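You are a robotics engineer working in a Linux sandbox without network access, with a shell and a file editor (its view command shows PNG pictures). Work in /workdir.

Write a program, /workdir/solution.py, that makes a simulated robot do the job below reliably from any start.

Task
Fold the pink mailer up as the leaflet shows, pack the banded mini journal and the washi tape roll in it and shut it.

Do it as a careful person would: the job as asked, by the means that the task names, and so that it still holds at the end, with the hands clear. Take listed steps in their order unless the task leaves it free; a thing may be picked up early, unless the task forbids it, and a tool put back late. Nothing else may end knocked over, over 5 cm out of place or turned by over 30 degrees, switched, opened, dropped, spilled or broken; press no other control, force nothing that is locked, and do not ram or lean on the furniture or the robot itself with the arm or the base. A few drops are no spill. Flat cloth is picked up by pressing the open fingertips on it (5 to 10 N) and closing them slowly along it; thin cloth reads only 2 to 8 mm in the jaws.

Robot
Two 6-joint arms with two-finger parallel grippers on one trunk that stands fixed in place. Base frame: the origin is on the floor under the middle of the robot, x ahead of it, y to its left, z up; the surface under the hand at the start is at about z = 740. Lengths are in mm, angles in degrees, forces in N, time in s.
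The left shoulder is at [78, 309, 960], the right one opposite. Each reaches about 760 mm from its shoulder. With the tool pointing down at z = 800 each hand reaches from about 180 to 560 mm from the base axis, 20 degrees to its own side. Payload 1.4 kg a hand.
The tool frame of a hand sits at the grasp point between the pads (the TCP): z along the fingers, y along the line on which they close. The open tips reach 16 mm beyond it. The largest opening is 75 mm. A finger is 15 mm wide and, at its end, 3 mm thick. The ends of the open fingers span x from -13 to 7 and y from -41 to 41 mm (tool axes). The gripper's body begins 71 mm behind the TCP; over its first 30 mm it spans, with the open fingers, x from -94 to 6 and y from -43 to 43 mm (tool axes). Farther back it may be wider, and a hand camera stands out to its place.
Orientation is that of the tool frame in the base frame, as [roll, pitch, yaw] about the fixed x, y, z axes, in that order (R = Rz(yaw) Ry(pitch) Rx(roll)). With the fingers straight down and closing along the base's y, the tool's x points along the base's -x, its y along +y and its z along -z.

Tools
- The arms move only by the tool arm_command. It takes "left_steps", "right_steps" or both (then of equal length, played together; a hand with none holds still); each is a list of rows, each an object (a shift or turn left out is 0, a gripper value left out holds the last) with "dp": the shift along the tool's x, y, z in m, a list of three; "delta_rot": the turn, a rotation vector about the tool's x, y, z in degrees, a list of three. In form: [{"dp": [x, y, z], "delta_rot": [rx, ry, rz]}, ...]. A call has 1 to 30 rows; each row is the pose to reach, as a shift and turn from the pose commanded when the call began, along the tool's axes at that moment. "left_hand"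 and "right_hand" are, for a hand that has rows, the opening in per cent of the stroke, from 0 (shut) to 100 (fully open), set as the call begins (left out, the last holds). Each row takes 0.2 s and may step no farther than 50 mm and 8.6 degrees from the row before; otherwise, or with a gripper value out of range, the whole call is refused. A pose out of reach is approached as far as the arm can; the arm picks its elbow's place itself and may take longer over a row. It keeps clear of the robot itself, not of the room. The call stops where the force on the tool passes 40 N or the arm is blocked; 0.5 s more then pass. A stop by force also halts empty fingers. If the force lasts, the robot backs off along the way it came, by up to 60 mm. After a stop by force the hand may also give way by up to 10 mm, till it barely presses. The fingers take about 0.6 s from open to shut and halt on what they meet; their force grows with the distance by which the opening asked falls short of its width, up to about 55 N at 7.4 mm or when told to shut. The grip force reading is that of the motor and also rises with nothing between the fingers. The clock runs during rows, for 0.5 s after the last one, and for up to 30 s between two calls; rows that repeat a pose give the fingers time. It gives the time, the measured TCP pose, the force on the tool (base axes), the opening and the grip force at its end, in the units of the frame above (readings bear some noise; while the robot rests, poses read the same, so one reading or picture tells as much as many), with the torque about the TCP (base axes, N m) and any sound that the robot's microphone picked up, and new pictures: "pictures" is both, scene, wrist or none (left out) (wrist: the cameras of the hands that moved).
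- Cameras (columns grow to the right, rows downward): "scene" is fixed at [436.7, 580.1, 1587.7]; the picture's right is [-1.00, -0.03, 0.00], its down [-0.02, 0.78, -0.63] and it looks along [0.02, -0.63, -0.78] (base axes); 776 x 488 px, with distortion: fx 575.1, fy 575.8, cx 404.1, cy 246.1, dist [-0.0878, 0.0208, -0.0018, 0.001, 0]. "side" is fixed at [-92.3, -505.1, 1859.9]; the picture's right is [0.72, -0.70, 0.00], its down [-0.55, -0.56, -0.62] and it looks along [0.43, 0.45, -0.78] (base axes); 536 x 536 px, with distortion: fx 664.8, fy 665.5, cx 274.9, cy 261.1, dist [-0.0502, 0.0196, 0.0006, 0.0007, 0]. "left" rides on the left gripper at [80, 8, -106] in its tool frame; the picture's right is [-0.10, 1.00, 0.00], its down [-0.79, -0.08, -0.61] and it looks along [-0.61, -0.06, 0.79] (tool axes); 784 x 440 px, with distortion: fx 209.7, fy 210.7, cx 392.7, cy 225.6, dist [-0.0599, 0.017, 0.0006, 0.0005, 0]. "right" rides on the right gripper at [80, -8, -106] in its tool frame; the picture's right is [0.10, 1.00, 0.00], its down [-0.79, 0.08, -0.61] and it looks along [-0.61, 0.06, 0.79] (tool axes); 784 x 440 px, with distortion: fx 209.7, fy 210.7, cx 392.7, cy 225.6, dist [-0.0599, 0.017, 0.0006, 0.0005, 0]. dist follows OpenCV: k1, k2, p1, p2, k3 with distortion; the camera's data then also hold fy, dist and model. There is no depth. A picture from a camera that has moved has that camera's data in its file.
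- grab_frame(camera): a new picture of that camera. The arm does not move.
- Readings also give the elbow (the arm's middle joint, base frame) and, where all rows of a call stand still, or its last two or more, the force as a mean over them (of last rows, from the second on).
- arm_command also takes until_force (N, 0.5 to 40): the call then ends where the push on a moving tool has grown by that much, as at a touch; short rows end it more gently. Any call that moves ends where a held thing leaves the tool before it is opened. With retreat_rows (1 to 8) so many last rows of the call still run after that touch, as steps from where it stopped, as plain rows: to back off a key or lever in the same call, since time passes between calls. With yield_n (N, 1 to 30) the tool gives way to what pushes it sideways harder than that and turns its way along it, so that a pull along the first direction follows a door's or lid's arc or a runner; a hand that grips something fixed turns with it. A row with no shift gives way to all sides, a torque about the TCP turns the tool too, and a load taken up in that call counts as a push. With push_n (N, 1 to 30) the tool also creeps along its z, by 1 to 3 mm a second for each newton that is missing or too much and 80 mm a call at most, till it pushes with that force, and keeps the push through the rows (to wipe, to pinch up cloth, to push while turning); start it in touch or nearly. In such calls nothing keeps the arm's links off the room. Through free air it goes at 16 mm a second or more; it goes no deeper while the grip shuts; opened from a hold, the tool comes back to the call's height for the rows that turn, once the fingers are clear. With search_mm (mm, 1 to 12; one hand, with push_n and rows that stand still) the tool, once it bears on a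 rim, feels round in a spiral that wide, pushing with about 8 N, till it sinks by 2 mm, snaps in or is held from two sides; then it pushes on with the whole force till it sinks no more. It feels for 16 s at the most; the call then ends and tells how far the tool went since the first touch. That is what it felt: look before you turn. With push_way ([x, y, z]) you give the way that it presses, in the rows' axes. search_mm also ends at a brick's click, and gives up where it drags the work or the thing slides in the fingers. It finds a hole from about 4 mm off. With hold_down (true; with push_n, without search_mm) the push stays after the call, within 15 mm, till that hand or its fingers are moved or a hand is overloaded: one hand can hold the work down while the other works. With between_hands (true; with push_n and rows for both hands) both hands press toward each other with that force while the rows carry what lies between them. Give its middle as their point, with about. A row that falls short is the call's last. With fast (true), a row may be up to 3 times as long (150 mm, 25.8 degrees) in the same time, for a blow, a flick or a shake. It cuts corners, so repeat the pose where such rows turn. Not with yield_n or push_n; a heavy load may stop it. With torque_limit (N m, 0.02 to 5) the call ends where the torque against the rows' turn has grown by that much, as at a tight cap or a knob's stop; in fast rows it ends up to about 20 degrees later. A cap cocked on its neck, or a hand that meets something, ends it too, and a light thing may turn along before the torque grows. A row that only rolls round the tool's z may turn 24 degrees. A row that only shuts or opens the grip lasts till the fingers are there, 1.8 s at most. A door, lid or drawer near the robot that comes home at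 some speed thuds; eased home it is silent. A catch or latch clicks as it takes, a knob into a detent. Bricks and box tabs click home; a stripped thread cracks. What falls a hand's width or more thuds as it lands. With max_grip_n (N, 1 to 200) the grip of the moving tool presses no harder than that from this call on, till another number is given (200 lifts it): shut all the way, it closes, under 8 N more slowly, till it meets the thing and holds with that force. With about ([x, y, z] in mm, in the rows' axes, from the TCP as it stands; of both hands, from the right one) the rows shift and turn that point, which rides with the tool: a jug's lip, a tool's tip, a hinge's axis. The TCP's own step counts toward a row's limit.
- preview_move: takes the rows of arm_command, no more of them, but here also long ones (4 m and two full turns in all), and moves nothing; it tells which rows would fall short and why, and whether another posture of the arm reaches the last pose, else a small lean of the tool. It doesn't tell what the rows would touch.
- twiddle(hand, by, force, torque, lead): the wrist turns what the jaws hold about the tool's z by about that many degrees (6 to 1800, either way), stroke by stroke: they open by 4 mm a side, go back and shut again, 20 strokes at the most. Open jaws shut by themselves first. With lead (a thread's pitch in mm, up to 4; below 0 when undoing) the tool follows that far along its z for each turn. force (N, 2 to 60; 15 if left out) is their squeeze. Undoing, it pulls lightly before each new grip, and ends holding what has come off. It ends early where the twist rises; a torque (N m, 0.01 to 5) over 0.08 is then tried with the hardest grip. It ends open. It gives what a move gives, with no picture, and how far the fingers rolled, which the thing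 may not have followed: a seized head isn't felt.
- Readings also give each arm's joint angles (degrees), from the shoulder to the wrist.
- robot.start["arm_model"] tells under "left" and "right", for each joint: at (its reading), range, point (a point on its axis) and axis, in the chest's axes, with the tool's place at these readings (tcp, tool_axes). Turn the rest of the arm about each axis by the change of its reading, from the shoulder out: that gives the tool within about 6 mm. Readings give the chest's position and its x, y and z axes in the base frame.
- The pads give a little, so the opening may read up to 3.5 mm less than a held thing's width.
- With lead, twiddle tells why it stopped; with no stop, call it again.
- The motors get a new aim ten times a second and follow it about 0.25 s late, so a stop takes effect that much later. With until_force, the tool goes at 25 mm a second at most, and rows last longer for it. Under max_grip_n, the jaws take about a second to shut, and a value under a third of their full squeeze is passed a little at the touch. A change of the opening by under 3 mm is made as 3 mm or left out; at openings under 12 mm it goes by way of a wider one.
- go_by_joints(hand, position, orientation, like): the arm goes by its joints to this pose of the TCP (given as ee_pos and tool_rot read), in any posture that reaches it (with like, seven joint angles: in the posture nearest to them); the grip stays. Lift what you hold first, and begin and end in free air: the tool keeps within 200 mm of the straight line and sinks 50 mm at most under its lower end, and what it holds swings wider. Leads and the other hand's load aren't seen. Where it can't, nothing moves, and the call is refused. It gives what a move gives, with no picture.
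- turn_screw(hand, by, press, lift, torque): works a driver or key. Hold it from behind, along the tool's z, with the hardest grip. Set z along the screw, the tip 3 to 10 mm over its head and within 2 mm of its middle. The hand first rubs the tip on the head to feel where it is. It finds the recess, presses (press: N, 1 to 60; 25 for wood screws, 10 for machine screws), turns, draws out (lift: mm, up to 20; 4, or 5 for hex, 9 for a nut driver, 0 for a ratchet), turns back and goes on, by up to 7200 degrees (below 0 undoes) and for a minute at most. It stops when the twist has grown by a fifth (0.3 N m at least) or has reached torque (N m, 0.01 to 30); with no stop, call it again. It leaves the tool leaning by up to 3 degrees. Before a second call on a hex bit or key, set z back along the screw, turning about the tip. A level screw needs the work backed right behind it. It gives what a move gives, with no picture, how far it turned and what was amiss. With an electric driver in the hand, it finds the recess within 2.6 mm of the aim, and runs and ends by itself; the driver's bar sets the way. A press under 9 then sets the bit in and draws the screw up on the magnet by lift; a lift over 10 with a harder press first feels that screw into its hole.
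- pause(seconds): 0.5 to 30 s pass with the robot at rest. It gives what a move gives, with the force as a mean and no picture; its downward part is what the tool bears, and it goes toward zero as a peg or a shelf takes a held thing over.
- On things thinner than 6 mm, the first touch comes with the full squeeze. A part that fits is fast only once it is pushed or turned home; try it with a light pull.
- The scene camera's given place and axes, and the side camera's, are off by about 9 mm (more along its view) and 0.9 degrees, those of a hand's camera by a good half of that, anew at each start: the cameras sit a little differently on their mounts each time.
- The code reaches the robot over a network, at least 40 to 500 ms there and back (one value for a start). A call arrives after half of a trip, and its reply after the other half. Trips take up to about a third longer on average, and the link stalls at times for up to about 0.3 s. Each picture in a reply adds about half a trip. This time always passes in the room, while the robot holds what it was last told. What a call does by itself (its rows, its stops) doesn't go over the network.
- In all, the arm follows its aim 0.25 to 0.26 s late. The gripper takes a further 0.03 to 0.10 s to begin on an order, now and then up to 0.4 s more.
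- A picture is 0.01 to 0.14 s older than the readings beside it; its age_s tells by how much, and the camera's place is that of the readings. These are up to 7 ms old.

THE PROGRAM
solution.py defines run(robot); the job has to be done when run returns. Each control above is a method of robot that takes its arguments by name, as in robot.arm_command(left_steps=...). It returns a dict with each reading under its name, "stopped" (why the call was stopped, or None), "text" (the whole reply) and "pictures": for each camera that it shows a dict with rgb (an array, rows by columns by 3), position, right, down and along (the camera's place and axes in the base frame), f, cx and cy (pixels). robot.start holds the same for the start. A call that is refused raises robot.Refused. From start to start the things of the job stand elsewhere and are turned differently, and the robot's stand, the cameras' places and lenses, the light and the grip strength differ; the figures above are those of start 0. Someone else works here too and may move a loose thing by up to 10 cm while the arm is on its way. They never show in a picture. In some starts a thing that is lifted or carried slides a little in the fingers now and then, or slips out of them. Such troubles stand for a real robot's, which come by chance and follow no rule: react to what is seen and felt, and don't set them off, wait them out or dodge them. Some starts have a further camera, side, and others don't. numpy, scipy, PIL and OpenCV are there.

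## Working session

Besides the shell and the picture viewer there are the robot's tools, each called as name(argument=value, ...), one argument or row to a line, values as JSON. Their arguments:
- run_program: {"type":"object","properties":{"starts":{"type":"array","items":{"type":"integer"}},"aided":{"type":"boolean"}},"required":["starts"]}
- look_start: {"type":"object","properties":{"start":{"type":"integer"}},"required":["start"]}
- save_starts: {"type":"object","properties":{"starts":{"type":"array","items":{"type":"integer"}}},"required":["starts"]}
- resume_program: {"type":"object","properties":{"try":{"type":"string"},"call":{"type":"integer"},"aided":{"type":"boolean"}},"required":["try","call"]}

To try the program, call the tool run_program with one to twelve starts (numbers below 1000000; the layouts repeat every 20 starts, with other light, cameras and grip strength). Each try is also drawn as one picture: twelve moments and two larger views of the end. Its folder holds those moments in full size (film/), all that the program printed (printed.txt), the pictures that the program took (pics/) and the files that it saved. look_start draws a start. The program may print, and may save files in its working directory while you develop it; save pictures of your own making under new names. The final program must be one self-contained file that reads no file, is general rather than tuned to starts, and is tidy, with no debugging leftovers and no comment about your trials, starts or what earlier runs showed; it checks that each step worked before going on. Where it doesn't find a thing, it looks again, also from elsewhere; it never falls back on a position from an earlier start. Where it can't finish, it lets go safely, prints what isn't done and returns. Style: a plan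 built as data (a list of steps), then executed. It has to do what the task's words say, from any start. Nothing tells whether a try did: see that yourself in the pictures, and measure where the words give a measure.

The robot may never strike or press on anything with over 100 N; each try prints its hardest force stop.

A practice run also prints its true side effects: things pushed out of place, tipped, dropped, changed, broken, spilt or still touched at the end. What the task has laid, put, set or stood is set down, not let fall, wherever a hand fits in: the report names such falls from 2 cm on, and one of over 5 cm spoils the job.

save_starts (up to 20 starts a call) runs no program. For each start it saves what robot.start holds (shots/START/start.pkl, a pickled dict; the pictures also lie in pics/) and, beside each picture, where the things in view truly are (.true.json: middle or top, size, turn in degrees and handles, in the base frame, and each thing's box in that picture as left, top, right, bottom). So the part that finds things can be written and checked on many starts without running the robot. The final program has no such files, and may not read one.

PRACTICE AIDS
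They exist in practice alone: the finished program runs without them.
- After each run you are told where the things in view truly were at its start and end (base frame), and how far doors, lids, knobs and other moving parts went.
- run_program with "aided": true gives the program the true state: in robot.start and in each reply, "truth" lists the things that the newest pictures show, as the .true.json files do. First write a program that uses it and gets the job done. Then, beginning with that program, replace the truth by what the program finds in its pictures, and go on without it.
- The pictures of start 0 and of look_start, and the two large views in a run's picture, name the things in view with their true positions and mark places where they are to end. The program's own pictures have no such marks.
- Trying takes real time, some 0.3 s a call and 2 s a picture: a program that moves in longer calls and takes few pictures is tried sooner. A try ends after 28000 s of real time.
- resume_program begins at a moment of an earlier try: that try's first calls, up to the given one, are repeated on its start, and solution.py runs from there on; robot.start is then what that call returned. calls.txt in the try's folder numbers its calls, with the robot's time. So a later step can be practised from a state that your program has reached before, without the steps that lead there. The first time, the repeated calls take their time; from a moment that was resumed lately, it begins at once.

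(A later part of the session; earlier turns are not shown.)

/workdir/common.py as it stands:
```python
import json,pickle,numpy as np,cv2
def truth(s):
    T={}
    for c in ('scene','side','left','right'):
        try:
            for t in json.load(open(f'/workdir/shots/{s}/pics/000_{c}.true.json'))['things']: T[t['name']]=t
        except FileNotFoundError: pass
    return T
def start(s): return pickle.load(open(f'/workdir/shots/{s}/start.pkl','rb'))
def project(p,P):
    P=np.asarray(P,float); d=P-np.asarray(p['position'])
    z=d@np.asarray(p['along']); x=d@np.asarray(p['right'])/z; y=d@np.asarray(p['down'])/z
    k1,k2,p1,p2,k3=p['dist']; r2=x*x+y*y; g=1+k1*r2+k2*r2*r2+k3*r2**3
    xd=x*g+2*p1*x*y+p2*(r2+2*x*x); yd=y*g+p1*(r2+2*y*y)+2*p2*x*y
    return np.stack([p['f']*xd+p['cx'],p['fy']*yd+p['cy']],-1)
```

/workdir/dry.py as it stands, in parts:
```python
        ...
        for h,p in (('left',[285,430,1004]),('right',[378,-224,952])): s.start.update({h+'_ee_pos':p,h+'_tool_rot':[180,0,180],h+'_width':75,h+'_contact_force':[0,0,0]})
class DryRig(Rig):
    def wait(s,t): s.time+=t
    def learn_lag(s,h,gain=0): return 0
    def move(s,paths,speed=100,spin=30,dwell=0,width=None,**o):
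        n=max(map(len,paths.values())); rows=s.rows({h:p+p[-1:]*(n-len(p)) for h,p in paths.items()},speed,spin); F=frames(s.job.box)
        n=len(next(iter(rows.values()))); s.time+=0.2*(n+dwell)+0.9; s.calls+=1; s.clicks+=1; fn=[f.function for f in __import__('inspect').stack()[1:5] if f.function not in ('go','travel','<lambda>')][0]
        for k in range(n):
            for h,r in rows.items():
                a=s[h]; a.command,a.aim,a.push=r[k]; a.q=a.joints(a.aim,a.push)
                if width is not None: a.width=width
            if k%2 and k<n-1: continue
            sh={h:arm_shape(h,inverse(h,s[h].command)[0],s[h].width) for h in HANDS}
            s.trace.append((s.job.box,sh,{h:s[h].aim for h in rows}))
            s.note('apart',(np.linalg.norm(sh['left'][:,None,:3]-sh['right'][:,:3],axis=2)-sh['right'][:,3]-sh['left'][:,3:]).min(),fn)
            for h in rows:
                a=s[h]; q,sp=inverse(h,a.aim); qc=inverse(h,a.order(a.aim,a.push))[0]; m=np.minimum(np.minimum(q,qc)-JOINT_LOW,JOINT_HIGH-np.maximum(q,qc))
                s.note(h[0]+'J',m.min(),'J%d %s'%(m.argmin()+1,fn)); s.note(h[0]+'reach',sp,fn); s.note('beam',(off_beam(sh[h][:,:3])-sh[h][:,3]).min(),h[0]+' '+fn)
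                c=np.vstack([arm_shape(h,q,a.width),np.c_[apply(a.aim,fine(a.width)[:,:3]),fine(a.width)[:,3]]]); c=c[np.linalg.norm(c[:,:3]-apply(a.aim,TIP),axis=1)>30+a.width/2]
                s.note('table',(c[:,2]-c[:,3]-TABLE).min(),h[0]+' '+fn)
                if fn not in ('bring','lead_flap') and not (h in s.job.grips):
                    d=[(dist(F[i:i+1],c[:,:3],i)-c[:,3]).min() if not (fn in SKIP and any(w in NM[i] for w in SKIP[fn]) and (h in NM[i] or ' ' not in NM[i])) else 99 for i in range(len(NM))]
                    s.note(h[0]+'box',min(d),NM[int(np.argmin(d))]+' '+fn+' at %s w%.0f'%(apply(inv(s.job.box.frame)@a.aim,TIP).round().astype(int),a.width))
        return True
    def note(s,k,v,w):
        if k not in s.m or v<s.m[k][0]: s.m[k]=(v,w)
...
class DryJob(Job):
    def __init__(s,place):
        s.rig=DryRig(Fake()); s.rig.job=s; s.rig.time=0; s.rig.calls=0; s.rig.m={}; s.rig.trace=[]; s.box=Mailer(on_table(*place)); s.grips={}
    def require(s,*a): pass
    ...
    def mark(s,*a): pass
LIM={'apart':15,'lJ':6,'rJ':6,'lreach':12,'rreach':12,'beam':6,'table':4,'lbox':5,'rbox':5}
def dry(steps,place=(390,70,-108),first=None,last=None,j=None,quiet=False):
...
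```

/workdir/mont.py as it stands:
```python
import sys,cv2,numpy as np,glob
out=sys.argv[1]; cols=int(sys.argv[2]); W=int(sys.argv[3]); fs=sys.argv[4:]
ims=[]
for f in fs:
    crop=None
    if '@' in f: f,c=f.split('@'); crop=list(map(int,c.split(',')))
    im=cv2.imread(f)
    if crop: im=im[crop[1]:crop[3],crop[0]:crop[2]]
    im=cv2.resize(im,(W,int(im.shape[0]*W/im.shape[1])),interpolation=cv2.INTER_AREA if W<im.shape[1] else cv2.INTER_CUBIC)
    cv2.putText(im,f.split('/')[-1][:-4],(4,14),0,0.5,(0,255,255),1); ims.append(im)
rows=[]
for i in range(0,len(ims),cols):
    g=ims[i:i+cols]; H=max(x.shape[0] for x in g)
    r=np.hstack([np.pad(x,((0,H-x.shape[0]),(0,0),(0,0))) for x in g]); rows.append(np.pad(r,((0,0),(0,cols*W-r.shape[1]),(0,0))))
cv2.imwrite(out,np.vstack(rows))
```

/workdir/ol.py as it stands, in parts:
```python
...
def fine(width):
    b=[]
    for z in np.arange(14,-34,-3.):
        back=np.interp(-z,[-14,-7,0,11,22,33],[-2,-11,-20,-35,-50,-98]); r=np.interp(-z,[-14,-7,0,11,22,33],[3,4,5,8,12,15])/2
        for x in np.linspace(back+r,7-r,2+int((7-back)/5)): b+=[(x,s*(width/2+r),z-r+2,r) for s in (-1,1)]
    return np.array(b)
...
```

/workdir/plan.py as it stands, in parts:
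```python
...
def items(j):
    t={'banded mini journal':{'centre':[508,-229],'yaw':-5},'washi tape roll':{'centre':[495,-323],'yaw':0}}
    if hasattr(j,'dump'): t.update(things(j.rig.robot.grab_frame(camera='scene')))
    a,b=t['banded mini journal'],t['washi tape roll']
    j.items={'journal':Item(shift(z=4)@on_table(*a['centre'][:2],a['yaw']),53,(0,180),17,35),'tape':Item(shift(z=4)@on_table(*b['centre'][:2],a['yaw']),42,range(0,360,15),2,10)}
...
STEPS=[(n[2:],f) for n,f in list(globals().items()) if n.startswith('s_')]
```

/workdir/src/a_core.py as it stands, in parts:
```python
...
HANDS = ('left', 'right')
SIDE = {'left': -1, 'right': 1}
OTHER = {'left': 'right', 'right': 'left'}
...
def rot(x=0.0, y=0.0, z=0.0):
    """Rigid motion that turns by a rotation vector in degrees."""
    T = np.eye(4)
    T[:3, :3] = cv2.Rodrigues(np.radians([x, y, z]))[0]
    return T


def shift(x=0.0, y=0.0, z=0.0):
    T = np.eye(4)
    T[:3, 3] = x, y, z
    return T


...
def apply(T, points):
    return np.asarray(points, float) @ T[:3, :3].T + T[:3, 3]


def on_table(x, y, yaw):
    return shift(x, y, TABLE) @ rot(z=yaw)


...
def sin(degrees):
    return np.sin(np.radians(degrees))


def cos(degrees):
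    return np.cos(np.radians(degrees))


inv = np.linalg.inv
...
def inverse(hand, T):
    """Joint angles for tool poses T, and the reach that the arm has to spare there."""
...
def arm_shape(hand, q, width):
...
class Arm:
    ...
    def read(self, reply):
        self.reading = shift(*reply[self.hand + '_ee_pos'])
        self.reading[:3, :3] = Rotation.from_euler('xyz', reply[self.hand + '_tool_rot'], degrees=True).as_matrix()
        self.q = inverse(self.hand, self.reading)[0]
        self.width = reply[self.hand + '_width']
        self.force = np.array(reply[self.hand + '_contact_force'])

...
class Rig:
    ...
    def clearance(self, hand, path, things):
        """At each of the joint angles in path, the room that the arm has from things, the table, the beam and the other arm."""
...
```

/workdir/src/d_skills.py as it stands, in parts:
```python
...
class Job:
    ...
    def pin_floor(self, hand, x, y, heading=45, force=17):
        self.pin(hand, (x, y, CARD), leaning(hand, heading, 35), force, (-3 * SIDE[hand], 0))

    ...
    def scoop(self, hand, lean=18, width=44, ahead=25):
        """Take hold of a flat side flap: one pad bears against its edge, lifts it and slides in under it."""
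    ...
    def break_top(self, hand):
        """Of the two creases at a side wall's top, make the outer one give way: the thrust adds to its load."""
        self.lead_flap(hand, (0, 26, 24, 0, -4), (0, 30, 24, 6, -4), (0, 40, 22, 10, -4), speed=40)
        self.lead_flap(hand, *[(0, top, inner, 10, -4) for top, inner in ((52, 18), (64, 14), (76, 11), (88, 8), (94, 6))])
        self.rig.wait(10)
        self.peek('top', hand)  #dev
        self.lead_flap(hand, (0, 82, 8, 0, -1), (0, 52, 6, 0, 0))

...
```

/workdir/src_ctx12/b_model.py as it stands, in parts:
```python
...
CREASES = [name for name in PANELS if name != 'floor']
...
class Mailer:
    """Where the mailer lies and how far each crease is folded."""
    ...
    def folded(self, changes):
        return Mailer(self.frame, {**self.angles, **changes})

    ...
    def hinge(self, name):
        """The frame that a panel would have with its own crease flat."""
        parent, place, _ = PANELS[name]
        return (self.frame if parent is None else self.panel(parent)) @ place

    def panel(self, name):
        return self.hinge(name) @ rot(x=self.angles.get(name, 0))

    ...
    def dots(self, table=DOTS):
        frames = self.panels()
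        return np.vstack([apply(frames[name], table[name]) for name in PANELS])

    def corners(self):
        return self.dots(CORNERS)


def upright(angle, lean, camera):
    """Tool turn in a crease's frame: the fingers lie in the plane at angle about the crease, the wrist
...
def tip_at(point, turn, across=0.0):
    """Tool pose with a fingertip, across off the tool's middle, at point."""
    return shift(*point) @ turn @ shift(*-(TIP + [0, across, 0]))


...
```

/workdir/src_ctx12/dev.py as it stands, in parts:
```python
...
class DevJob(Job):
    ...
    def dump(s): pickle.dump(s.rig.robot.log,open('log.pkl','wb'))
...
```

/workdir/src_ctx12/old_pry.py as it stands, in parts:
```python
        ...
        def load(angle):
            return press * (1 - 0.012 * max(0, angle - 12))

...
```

View /workdir/v/m.png

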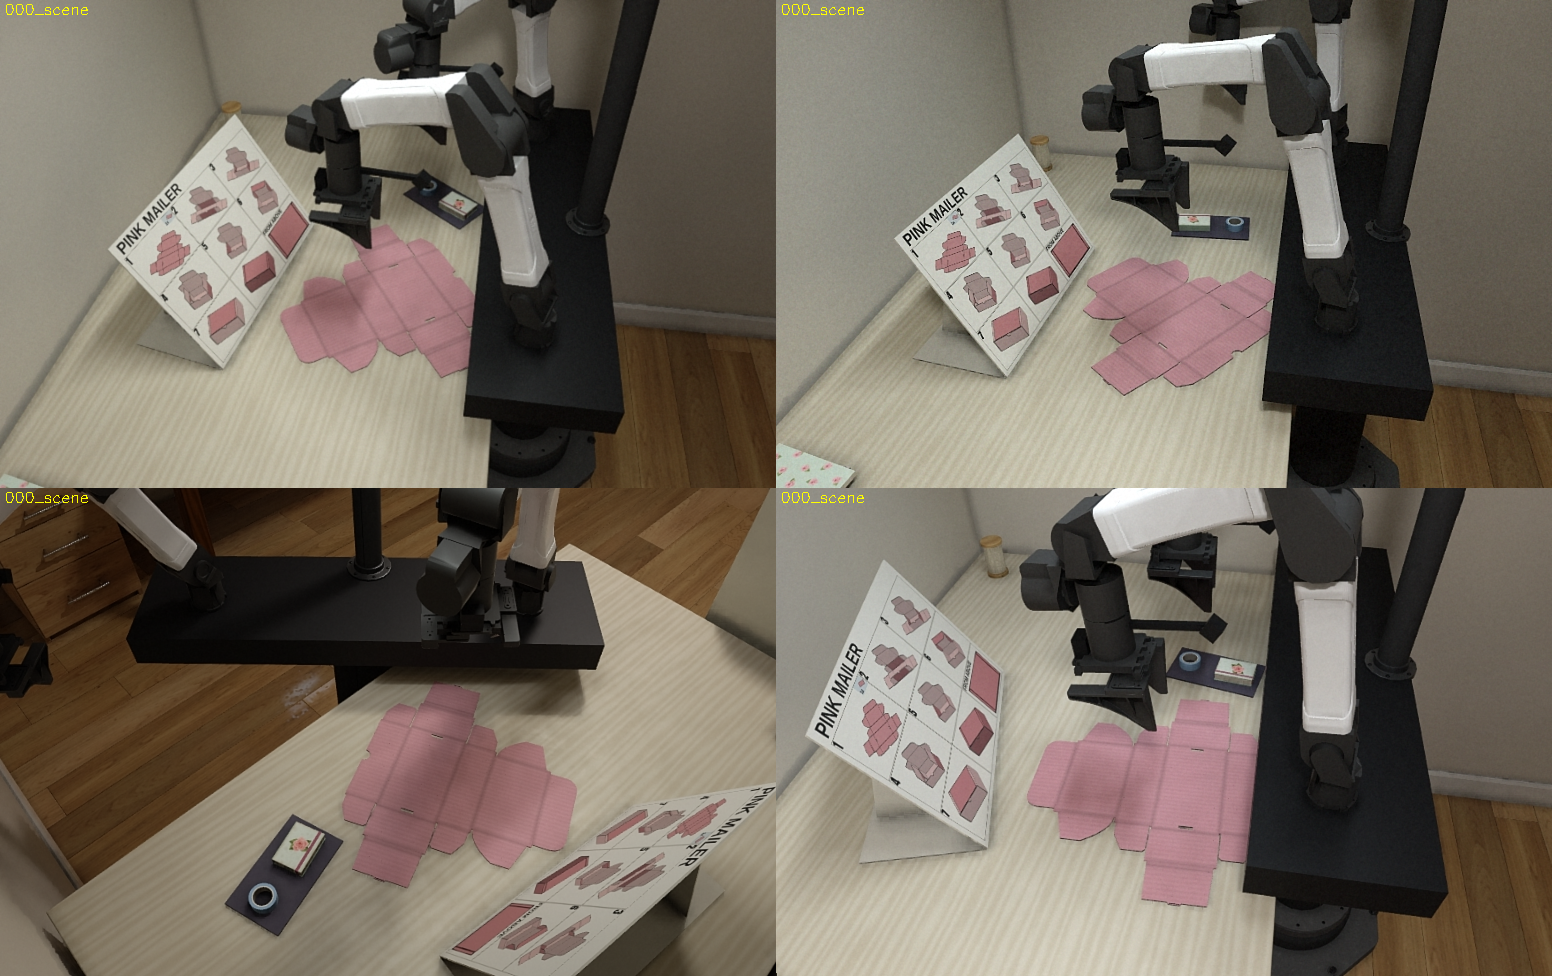

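```bash
cd /workdir && cat > l1.py <<'E'
from common import *
from scipy.optimize import least_squares
obs={2:[(222,368),(318,222),(108,249),(235,114)],5:[(231,376),(319,250),(118,238),(242,134)],19:[(212,361),None,(30,247),(108,72)],10:[None,(441,470),None,None]}
for s in (2,5,19):
    p=start(s)['pictures']['scene']
    def C(v):
        x,y,a,W,H,t=v; a=np.radians(a); t=np.radians(t); u=np.array([-np.sin(a),np.cos(a),0]); w=np.array([np.cos(a)*np.cos(t),np.sin(a)*np.cos(t),np.sin(t)]); c=np.array([x,y,742])
        return np.array([c+u*W/2,c-u*W/2,c+u*W/2+w*H,c-u*W/2+w*H])
    k=[i for i in range(4) if obs[s][i]]
    f=least_squares(lambda v:(project(p,C(v)[k])-[obs[s][i] for i in k]).ravel(),[550,200,0,400,300,55]); print(s,f.x.round(),round(f.cost,1),C(f.x).round().tolist())
E
python3 l1.py
```

```text
2 [572. 162. -10. 423. 299.  58.] 2.0 [[608.0, 370.0, 742.0], [536.0, -47.0, 742.0], [764.0, 343.0, 996.0], [692.0, -74.0, 996.0]]
5 [575. 213.  -5. 402. 296.  59.] 0.7 [[591.0, 413.0, 742.0], [558.0, 12.0, 742.0], [742.0, 401.0, 997.0], [709.0, -0.0, 997.0]]
19 [626. 190.  19. 429. 307.  60.] 0.0 [[555.0, 393.0, 742.0], [698.0, -12.0, 742.0], [699.0, 444.0, 1009.0], [842.0, 39.0, 1009.0]]
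```

```bash
cd /workdir && python3 mont.py v/m.png 2 700 shots/10/pics/000_left.png shots/10/pics/000_side.png shots/6/pics/000_scene.png; cat > l2.py <<'E'
import sys; sys.argv=['x']
exec(open('dry.py').read().split("if __name__")[0]); exec(open('plan.py').read())
j=DryJob((390,70,-108))
for n,f in STEPS[:-1]:
    j.rig.trace=[]; f(j); o=[]
    B=np.vstack([b.corners() for b,_,_ in j.rig.trace]); A=np.vstack([arm_shape(h,inverse(h,T)[0],40) for _,_,a in j.rig.trace for h,T in a.items()])
    fb=B[:,0]-0.6*(B[:,2]-740); fa=A[:,0]-0.6*(A[:,2]-740)+A[:,3]*1.17; lowb=B[B[:,2]<765]; lowa=A[A[:,2]-A[:,3]<765]
    print('%-7s far box %.0f (y %.0f) arm %.0f (y %.0f)'%(n,fb.max(),B[fb.argmax(),1],fa.max(),A[fa.argmax(),1]),'low right box',lowb[lowb[:,1].argmin()].round() if len(lowb) else '','arm',lowa[(lowa[:,1]-lowa[:,3]).argmin()].round() if len(lowa) else '', 'near',lowb[lowb[:,0].argmin()].round() if len(lowb) else '')
E
python3 l2.py
```

```text
hold1   far box 654 (y 50) arm 390 (y 47) low right box [ 368. -144.  742.] arm [376.  36. 769.   4.] near [256.   1. 742.]
scoop1  far box 654 (y 50) arm 476 (y 291) low right box [ 368. -144.  742.] arm [381.  40. 759.   2.] near [256.   1. 742.]
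back    far box 450 (y 253) arm 447 (y 298) low right box [267.  99. 752.] arm  near [258. 126. 743.]
front   far box 498 (y 58) arm 380 (y -46) low right box [366.  -8. 742.] arm  near [322. 351. 742.]
hold2   far box 427 (y 293) arm 379 (y 442) low right box [366.  -8. 742.] arm [344. 214. 762.   2.] near [322. 351. 742.]
rbe     far box 427 (y 293) arm 542 (y 26) low right box [366.  -8. 742.] arm [505.  25. 771.   8.] near [322. 351. 742.]
rfe     far box 427 (y 293) arm 432 (y -19) low right box [366.  -8. 742.] arm [314.  65. 763.   2.] near [322. 351. 742.]
scoop2  far box 427 (y 293) arm 390 (y 12) low right box [366.  -8. 742.] arm [367. -18. 762.   2.] near [322. 351. 742.]
stand   far box 427 (y 293) arm 440 (y -33) low right box [380. 113. 751.] arm [378. -63. 780.  16.] near [322. 351. 742.]
lid     far box 433 (y 114) arm 395 (y 372) low right box [377. 108. 751.] arm [344. 214. 762.   2.] near [320. 344. 742.]
fr      far box 433 (y 114) arm 404 (y -35) low right box [377. 108. 751.] arm  near [320. 344. 742.]
roll    far box 433 (y 114) arm 416 (y -18) low right box [376. 108. 752.] arm [361.  93. 767.   2.] near [320. 345. 742.]
move    far box 456 (y 7) arm 402 (y 263) low right box [352.   1. 743.] arm  near [320. 345. 742.]
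  route lack -2 [ -2.1 142.5 152.  102.4] [ 18.1  43.6 131.1  69.6]
hold3   far box 456 (y 7) arm 406 (y 61) low right box [352.   1. 743.] arm [402.  43. 768.   4.] near [339. 235. 743.]
lbe     far box 456 (y 7) arm 545 (y 270) low right box [352.   1. 743.] arm [412. 162. 758.   2.] near [339. 235. 743.]
lfe     far box 456 (y 7) arm 409 (y 324) low right box [352.   1. 743.] arm [382. 167. 764.   2.] near [339. 235. 743.]
lift    far box 456 (y 7) arm 391 (y 331) low right box [352.   1. 743.] arm  near [339. 235. 743.]
stand2  far box 456 (y 7) arm 453 (y 308) low right box [352.   1. 743.] arm [382. 223. 766.   2.] near [342. 177. 743.]
hold4   far box 456 (y 7) arm 404 (y 61) low right box [352.   1. 743.] arm [403.  49. 759.   2.] near [342. 177. 743.]
roll2   far box 456 (y 6) arm 424 (y 324) low right box [352.   0. 743.] arm [378. 143. 763.   2.] near [342. 177. 743.]
pack1   far box 456 (y 6) arm 501 (y -301) low right box [352.   0. 743.] arm [ 492. -345.  767.    2.] near [342. 177. 743.]
pack2   far box 456 (y 6) arm 524 (y -247) low right box [352.   0. 743.] arm [ 528. -254.  764.    2.] near [342. 177. 743.]
hold5   far box 456 (y 6) arm 395 (y 108) low right box [352.   0. 743.] arm [367.  88. 765.   2.] near [342. 177. 743.]
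wing1   far box 456 (y 6) arm 497 (y 265) low right box [352.   0. 743.] arm  near [342. 177. 743.]
hold6   far box 456 (y 6) arm 397 (y 101) low right box [352.   0. 743.] arm [367.  88. 766.   2.] near [342. 177. 743.]
wing2   far box 456 (y 6) arm 550 (y -188) low right box [352.   0. 743.] arm  near [342. 177. 743.]
hold7   far box 456 (y 6) arm 395 (y 101) low right box [352.   0. 743.] arm [367.  98. 760.   2.] near [342. 177. 743.]
bend    far box 456 (y 6) arm 378 (y -115) low right box [352.   0. 743.] arm  near [342. 177. 743.]
shut    far box 456 (y 6) arm 363 (y 101) low right box [352.   0. 743.] arm  near [342. 177. 743.]
```

View /workdir/v/m.png

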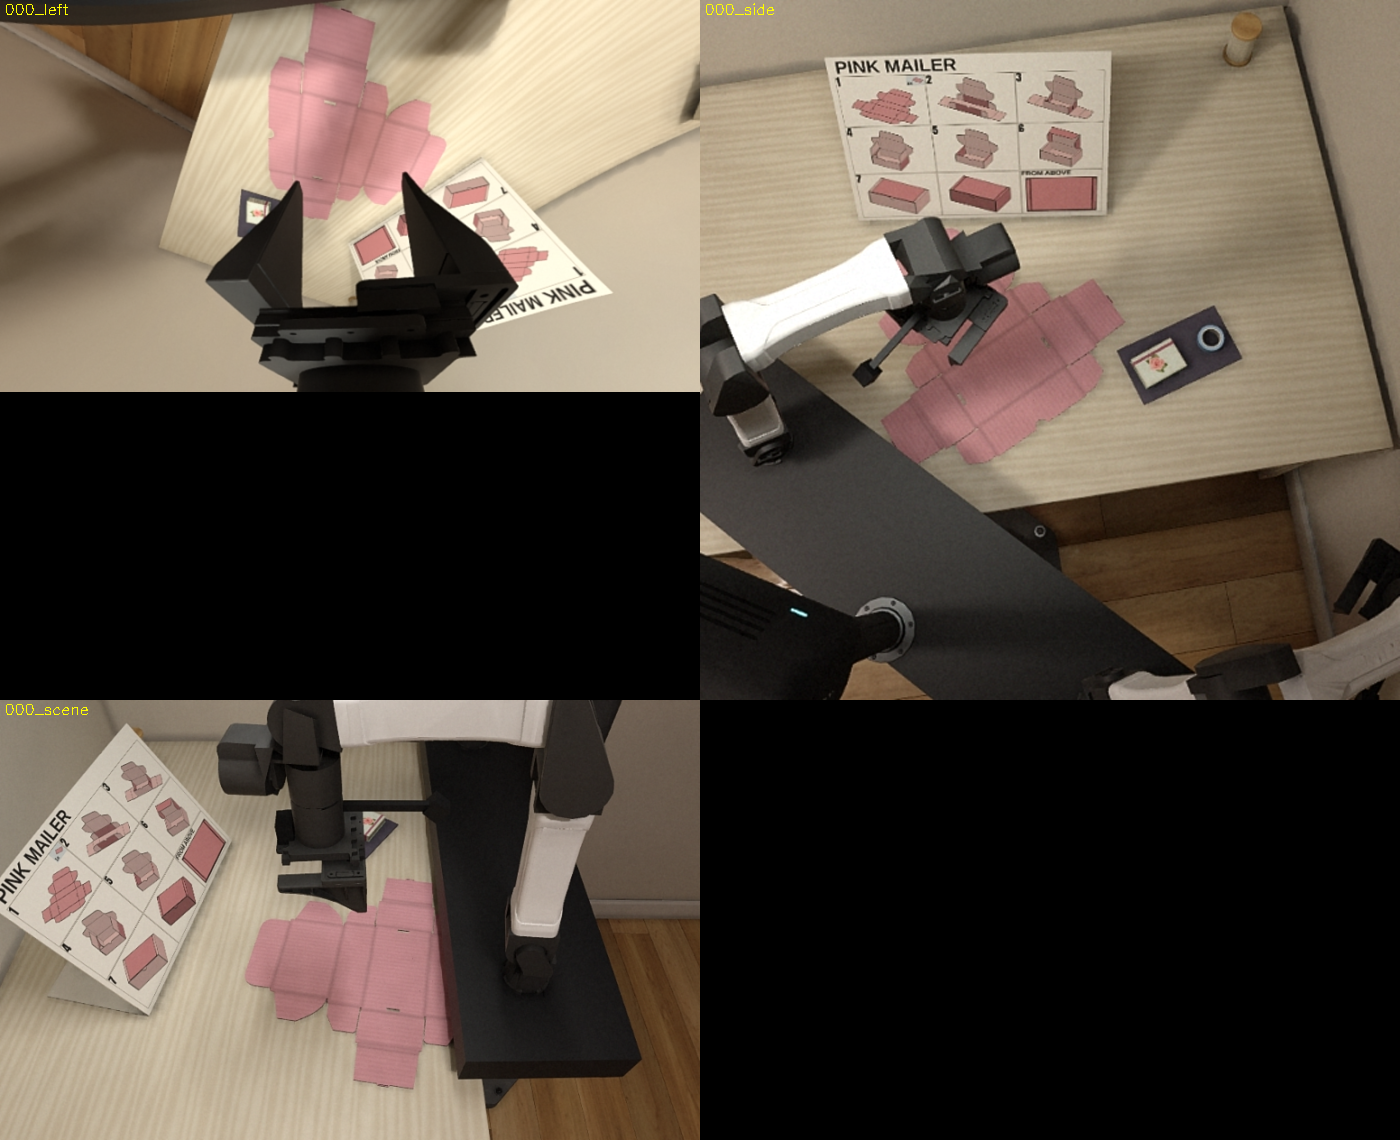

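```bash
cd /workdir && cat > l1.py <<'E'
from common import *
from scipy.optimize import least_squares
def bp(p,uv): return least_squares(lambda v:project(p,[[*v,741]])[0]-uv,[400,100]).x.round()
k=536/700
p=start(10)['pictures']['side']; print([bp(p,((u-700)*k,v*k)) for u,v in ((860,218),(1106,214),(975,513),(1390,450))])
k=776/700
p=start(6)['pictures']['scene']; print([bp(p,(u*k,(v-700)*k)) for u,v in ((148,1015),(231,842))])
O={}
for s in range(20):
    T=truth(s); j=T['banded mini journal']; t=T['washi tape roll']; m=T['pink mailer']; a=j['yaw']-4
    u=(np.array(t['centre'])-j['centre'])[:2]; u/=np.linalg.norm(u)
    O[s]=dict(mailer=(*m['centre'][:2],m['yaw']),journal=(*j['centre'][:2],j['yaw']),tape=tuple(t['centre'][:2]),board=(*(np.array(j['centre'][:2])+40*u),a))
    if 'order board' in T: print(s,np.round(O[s]['board']),T['order board']['centre'],T['order board']['yaw'])
pickle.dump(O,open('layouts.pkl','wb'))
E
python3 l1.py
```

```text
[array([433., 468.]), array([690., 134.]), array([159.,   3.]), array([ 635., -471.])]
[array([652., 311.]), array([579., -98.])]
0 [ 503. -269.   -9.] [503.0, -269.0, 742.0] -9.0
3 [ 386. -323.   96.] [386.0, -323.0, 742.0] 96.0
8 [ 375. -148.  172.] [376.0, -148.0, 742.0] 172.0
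11 [ 372. -224.  -76.] [373.0, -224.0, 742.0] -76.0
13 [ 338. -198.  -95.] [338.0, -198.0, 742.0] -95.0
14 [ 536. -109.  128.] [536.0, -109.0, 742.0] 128.0
15 [ 330. -131.  -25.] [331.0, -131.0, 742.0] -25.0
16 [ 387. -108. -142.] [386.0, -109.0, 742.0] -142.0
17 [ 385. -158. -181.] [385.0, -158.0, 742.0] 179.0
18 [ 456. -123.  112.] [456.0, -123.0, 742.0] 112.0
19 [258. -76.  79.] [258.0, -75.0, 742.0] 79.0
```

```bash
cd /workdir && python3 - <<'E'
s=open('dry.py').read()
s=s.replace("class DryRig(Rig):","""LAY=pickle.load(open('/workdir/layouts.pkl','rb'))
LEAF={2:((608,370),(536,-47)),5:((591,413),(558,12)),19:((555,393),(698,-12)),10:((433,468),(690,134)),6:((652,311),(579,-98))}
def obstacles(n):
    if n is None: return {}
    L=LAY[n]; g=lambda a,b,z:np.array([(x,y,h) for x in np.linspace(-a,a,1+int(a/2)) for y in np.linspace(-b,b,1+int(b/2)) for h in z])
    t=g(21,21,(4,12,20)); O={'board':apply(on_table(*L['board']),g(50,90,(1,4))),'items':np.vstack([apply(on_table(*L['journal']),g(26.5,37,(4,12,20))),apply(on_table(*L['tape'],0),t[np.hypot(*t[:,:2].T)<21.5])])}
    if n in LEAF:
        a,b=np.array(LEAF[n],float); u=(a-b)/np.linalg.norm(a-b); w=np.r_[np.array([u[1],-u[0]])*cos(59),sin(59)]
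        O['leaflet']=np.array([np.r_[b+(a-b)*k,741]+w*h for k in np.linspace(0,1,60) for h in np.linspace(0,297,40)])
    return {k:cKDTree(v) for k,v in O.items()}
class DryRig(Rig):""")
s=s.replace("                s.note('table',","""                for k_,t_ in s.job.obst.items():
                    if fn not in ('pack','pick','carry') or k_=='leaflet': s.note(k_,(t_.query(c[:,:3])[0]-c[:,3]).min(),h[0]+' '+fn)
                    if s.job.grips and fn=='bring': s.note(k_+'-box',t_.query(s.job.state_now(h).dots())[0].min()-1.5,fn)
                s.note('table',""")
s=s.replace("    def __init__(s,place):\n","""    def state_now(s,h):
        if h not in s.grips: return s.box
        n,g=s.grips[h]; return Mailer(s.rig[h].aim@inv(s.box.panel(n)@g)@s.box.frame,s.box.angles) if len(s.grips)==1 else s.box
    def __init__(s,place,layout=None):
        s.obst=obstacles(layout)
""")
s=s.replace("'rbox':5}","'rbox':5,'board':6,'items':10,'leaflet':12,'board-box':3,'items-box':8,'leaflet-box':10}")
open('dry.py','w').write(s)
E
cat > l3.py <<'E'
import sys; sys.argv=['x']
exec(open('dry.py').read().split("if __name__")[0]); exec(open('plan.py').read())
import io,contextlib
for n in range(20):
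    for h in HANDS:
        j=DryJob(LAY[n]['mailer'],n); o=OTHER[h]; e=''
        with contextlib.redirect_stdout(io.StringIO()):
          try: j.pin_floor(o,10*SIDE[o],-10,force=15); j.scoop(h); j.break_top(h)
          except Trouble as x: e=str(x)
        print(n,h[0],e,'; '.join('%s %.0f (%s)'%(k,v,w[:14]) for k,(v,w) in j.rig.m.items() if v<LIM[k] and 'box' not in k))
E
python3 l3.py
```

```text
0 l  
0 r  apart 8 (lead_flap); beam -18 (r lead_flap)
1 l the right hand cannot reach its place 
1 r the right hand cannot reach its place 
2 l the left hand cannot reach its place 
2 r the left hand cannot reach its place 
3 l  
3 r  beam -6 (r lead_flap)
4 l the right hand cannot reach its place 
4 r the right hand cannot reach its place beam -13 (l pin)
5 l the right hand cannot reach its place 
5 r the right hand cannot reach its place 
6 l the right hand cannot reach its place 
6 r the left hand cannot reach its place 
7 l the left hand cannot reach its place 
7 r the left hand cannot reach its place 
8 l the left hand cannot reach its place 
8 r  beam -19 (l pin)
9 l the left hand cannot reach its place 
9 r the left hand cannot reach its place 
10 l the left hand cannot reach its place 
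10 r the right hand cannot reach its place 
11 l  
11 r  apart 12 (lead_flap); beam -19 (r lead_flap)
12 l  apart -5 (lead_flap); rreach 3 (reach); lJ -7 (J4 scoop); lreach 5 (scoop)
12 r  apart -9 (lead_flap); beam -19 (r scoop); rJ 4 (J4 lead_flap); rreach 9 (lead_flap)
13 l  beam -19 (l scoop)
13 r  beam -9 (l pin)
14 l  beam 1 (l lead_flap)
14 r  apart 13 (lead_flap)
15 l the right hand cannot reach its place 
15 r the right hand cannot reach its place beam -19 (l pin)
16 l  
16 r  apart 1 (lead_flap)
17 l  beam -19 (l scoop)
17 r  apart 13 (lead_flap)
18 l  apart 10 (lead_flap); beam -8 (r pin)
18 r the right hand cannot reach its place 
19 l the right hand cannot reach its place 
19 r the left hand cannot reach its place 
```

```bash
cd /workdir
cat > l4.py <<'E'
import sys; sys.argv=['x']
exec(open('dry.py').read().split("if __name__")[0])
for n in range(20):
    O=obstacles(n); out=[]
    for x,yaw in ((375,-90),(390,-80),(400,-90),(360,-100)):
      for y in range(190,330,5):
        B=Mailer(on_table(x,y,yaw)); C=B.hinge('right inner')@shift(y=-3.5); T=C@tip_at((25,60.4+8,-2),rot(z=-12)@upright(83,18,1),-22)
        f=fine(44); f[:,:3]=apply(T,f[:,:3]); D=B.folded({'back':85,'front':85}).dots()
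        if min(min((O[k].query(f[:,:3])[0]-f[:,3]).min(),O[k].query(D)[0].min()) for k in ('board','items'))>8: break
      out.append(y)
    B=Mailer(on_table(400,92,-87)).folded({k:90 for k in CREASES if 'wing' not in k and k not in('lid','flap')})
    print(n,out,'P2 gap %.0f'%O['board'].query(B.dots())[0].min(),end=' | ')
E
python3 l4.py
```

```text
0 [190, 190, 190, 190] P2 gap 173 | 1 [190, 190, 190, 190] P2 gap 42 | 2 [190, 190, 190, 190] P2 gap 143 | 3 [190, 190, 190, 190] P2 gap 253 | 4 [190, 190, 190, 190] P2 gap 161 | 5 [190, 190, 190, 190] P2 gap 90 | 6 [205, 190, 190, 210] P2 gap 25 | 7 [190, 190, 190, 190] P2 gap 68 | 8 [190, 190, 190, 190] P2 gap 55 | 9 [190, 195, 195, 190] P2 gap 28 | 10 [190, 190, 190, 190] P2 gap 50 | 11 [190, 190, 190, 190] P2 gap 158 | 12 [200, 200, 210, 190] P2 gap 28 | 13 [190, 190, 190, 190] P2 gap 149 | 14 [190, 190, 190, 190] P2 gap 90 | 15 [195, 190, 190, 190] P2 gap 39 | 16 [220, 210, 225, 220] P2 gap 9 | 17 [190, 190, 190, 190] P2 gap 68 | 18 [190, 190, 190, 190] P2 gap 69 | 19 [190, 190, 190, 195] P2 gap 43 | 
```

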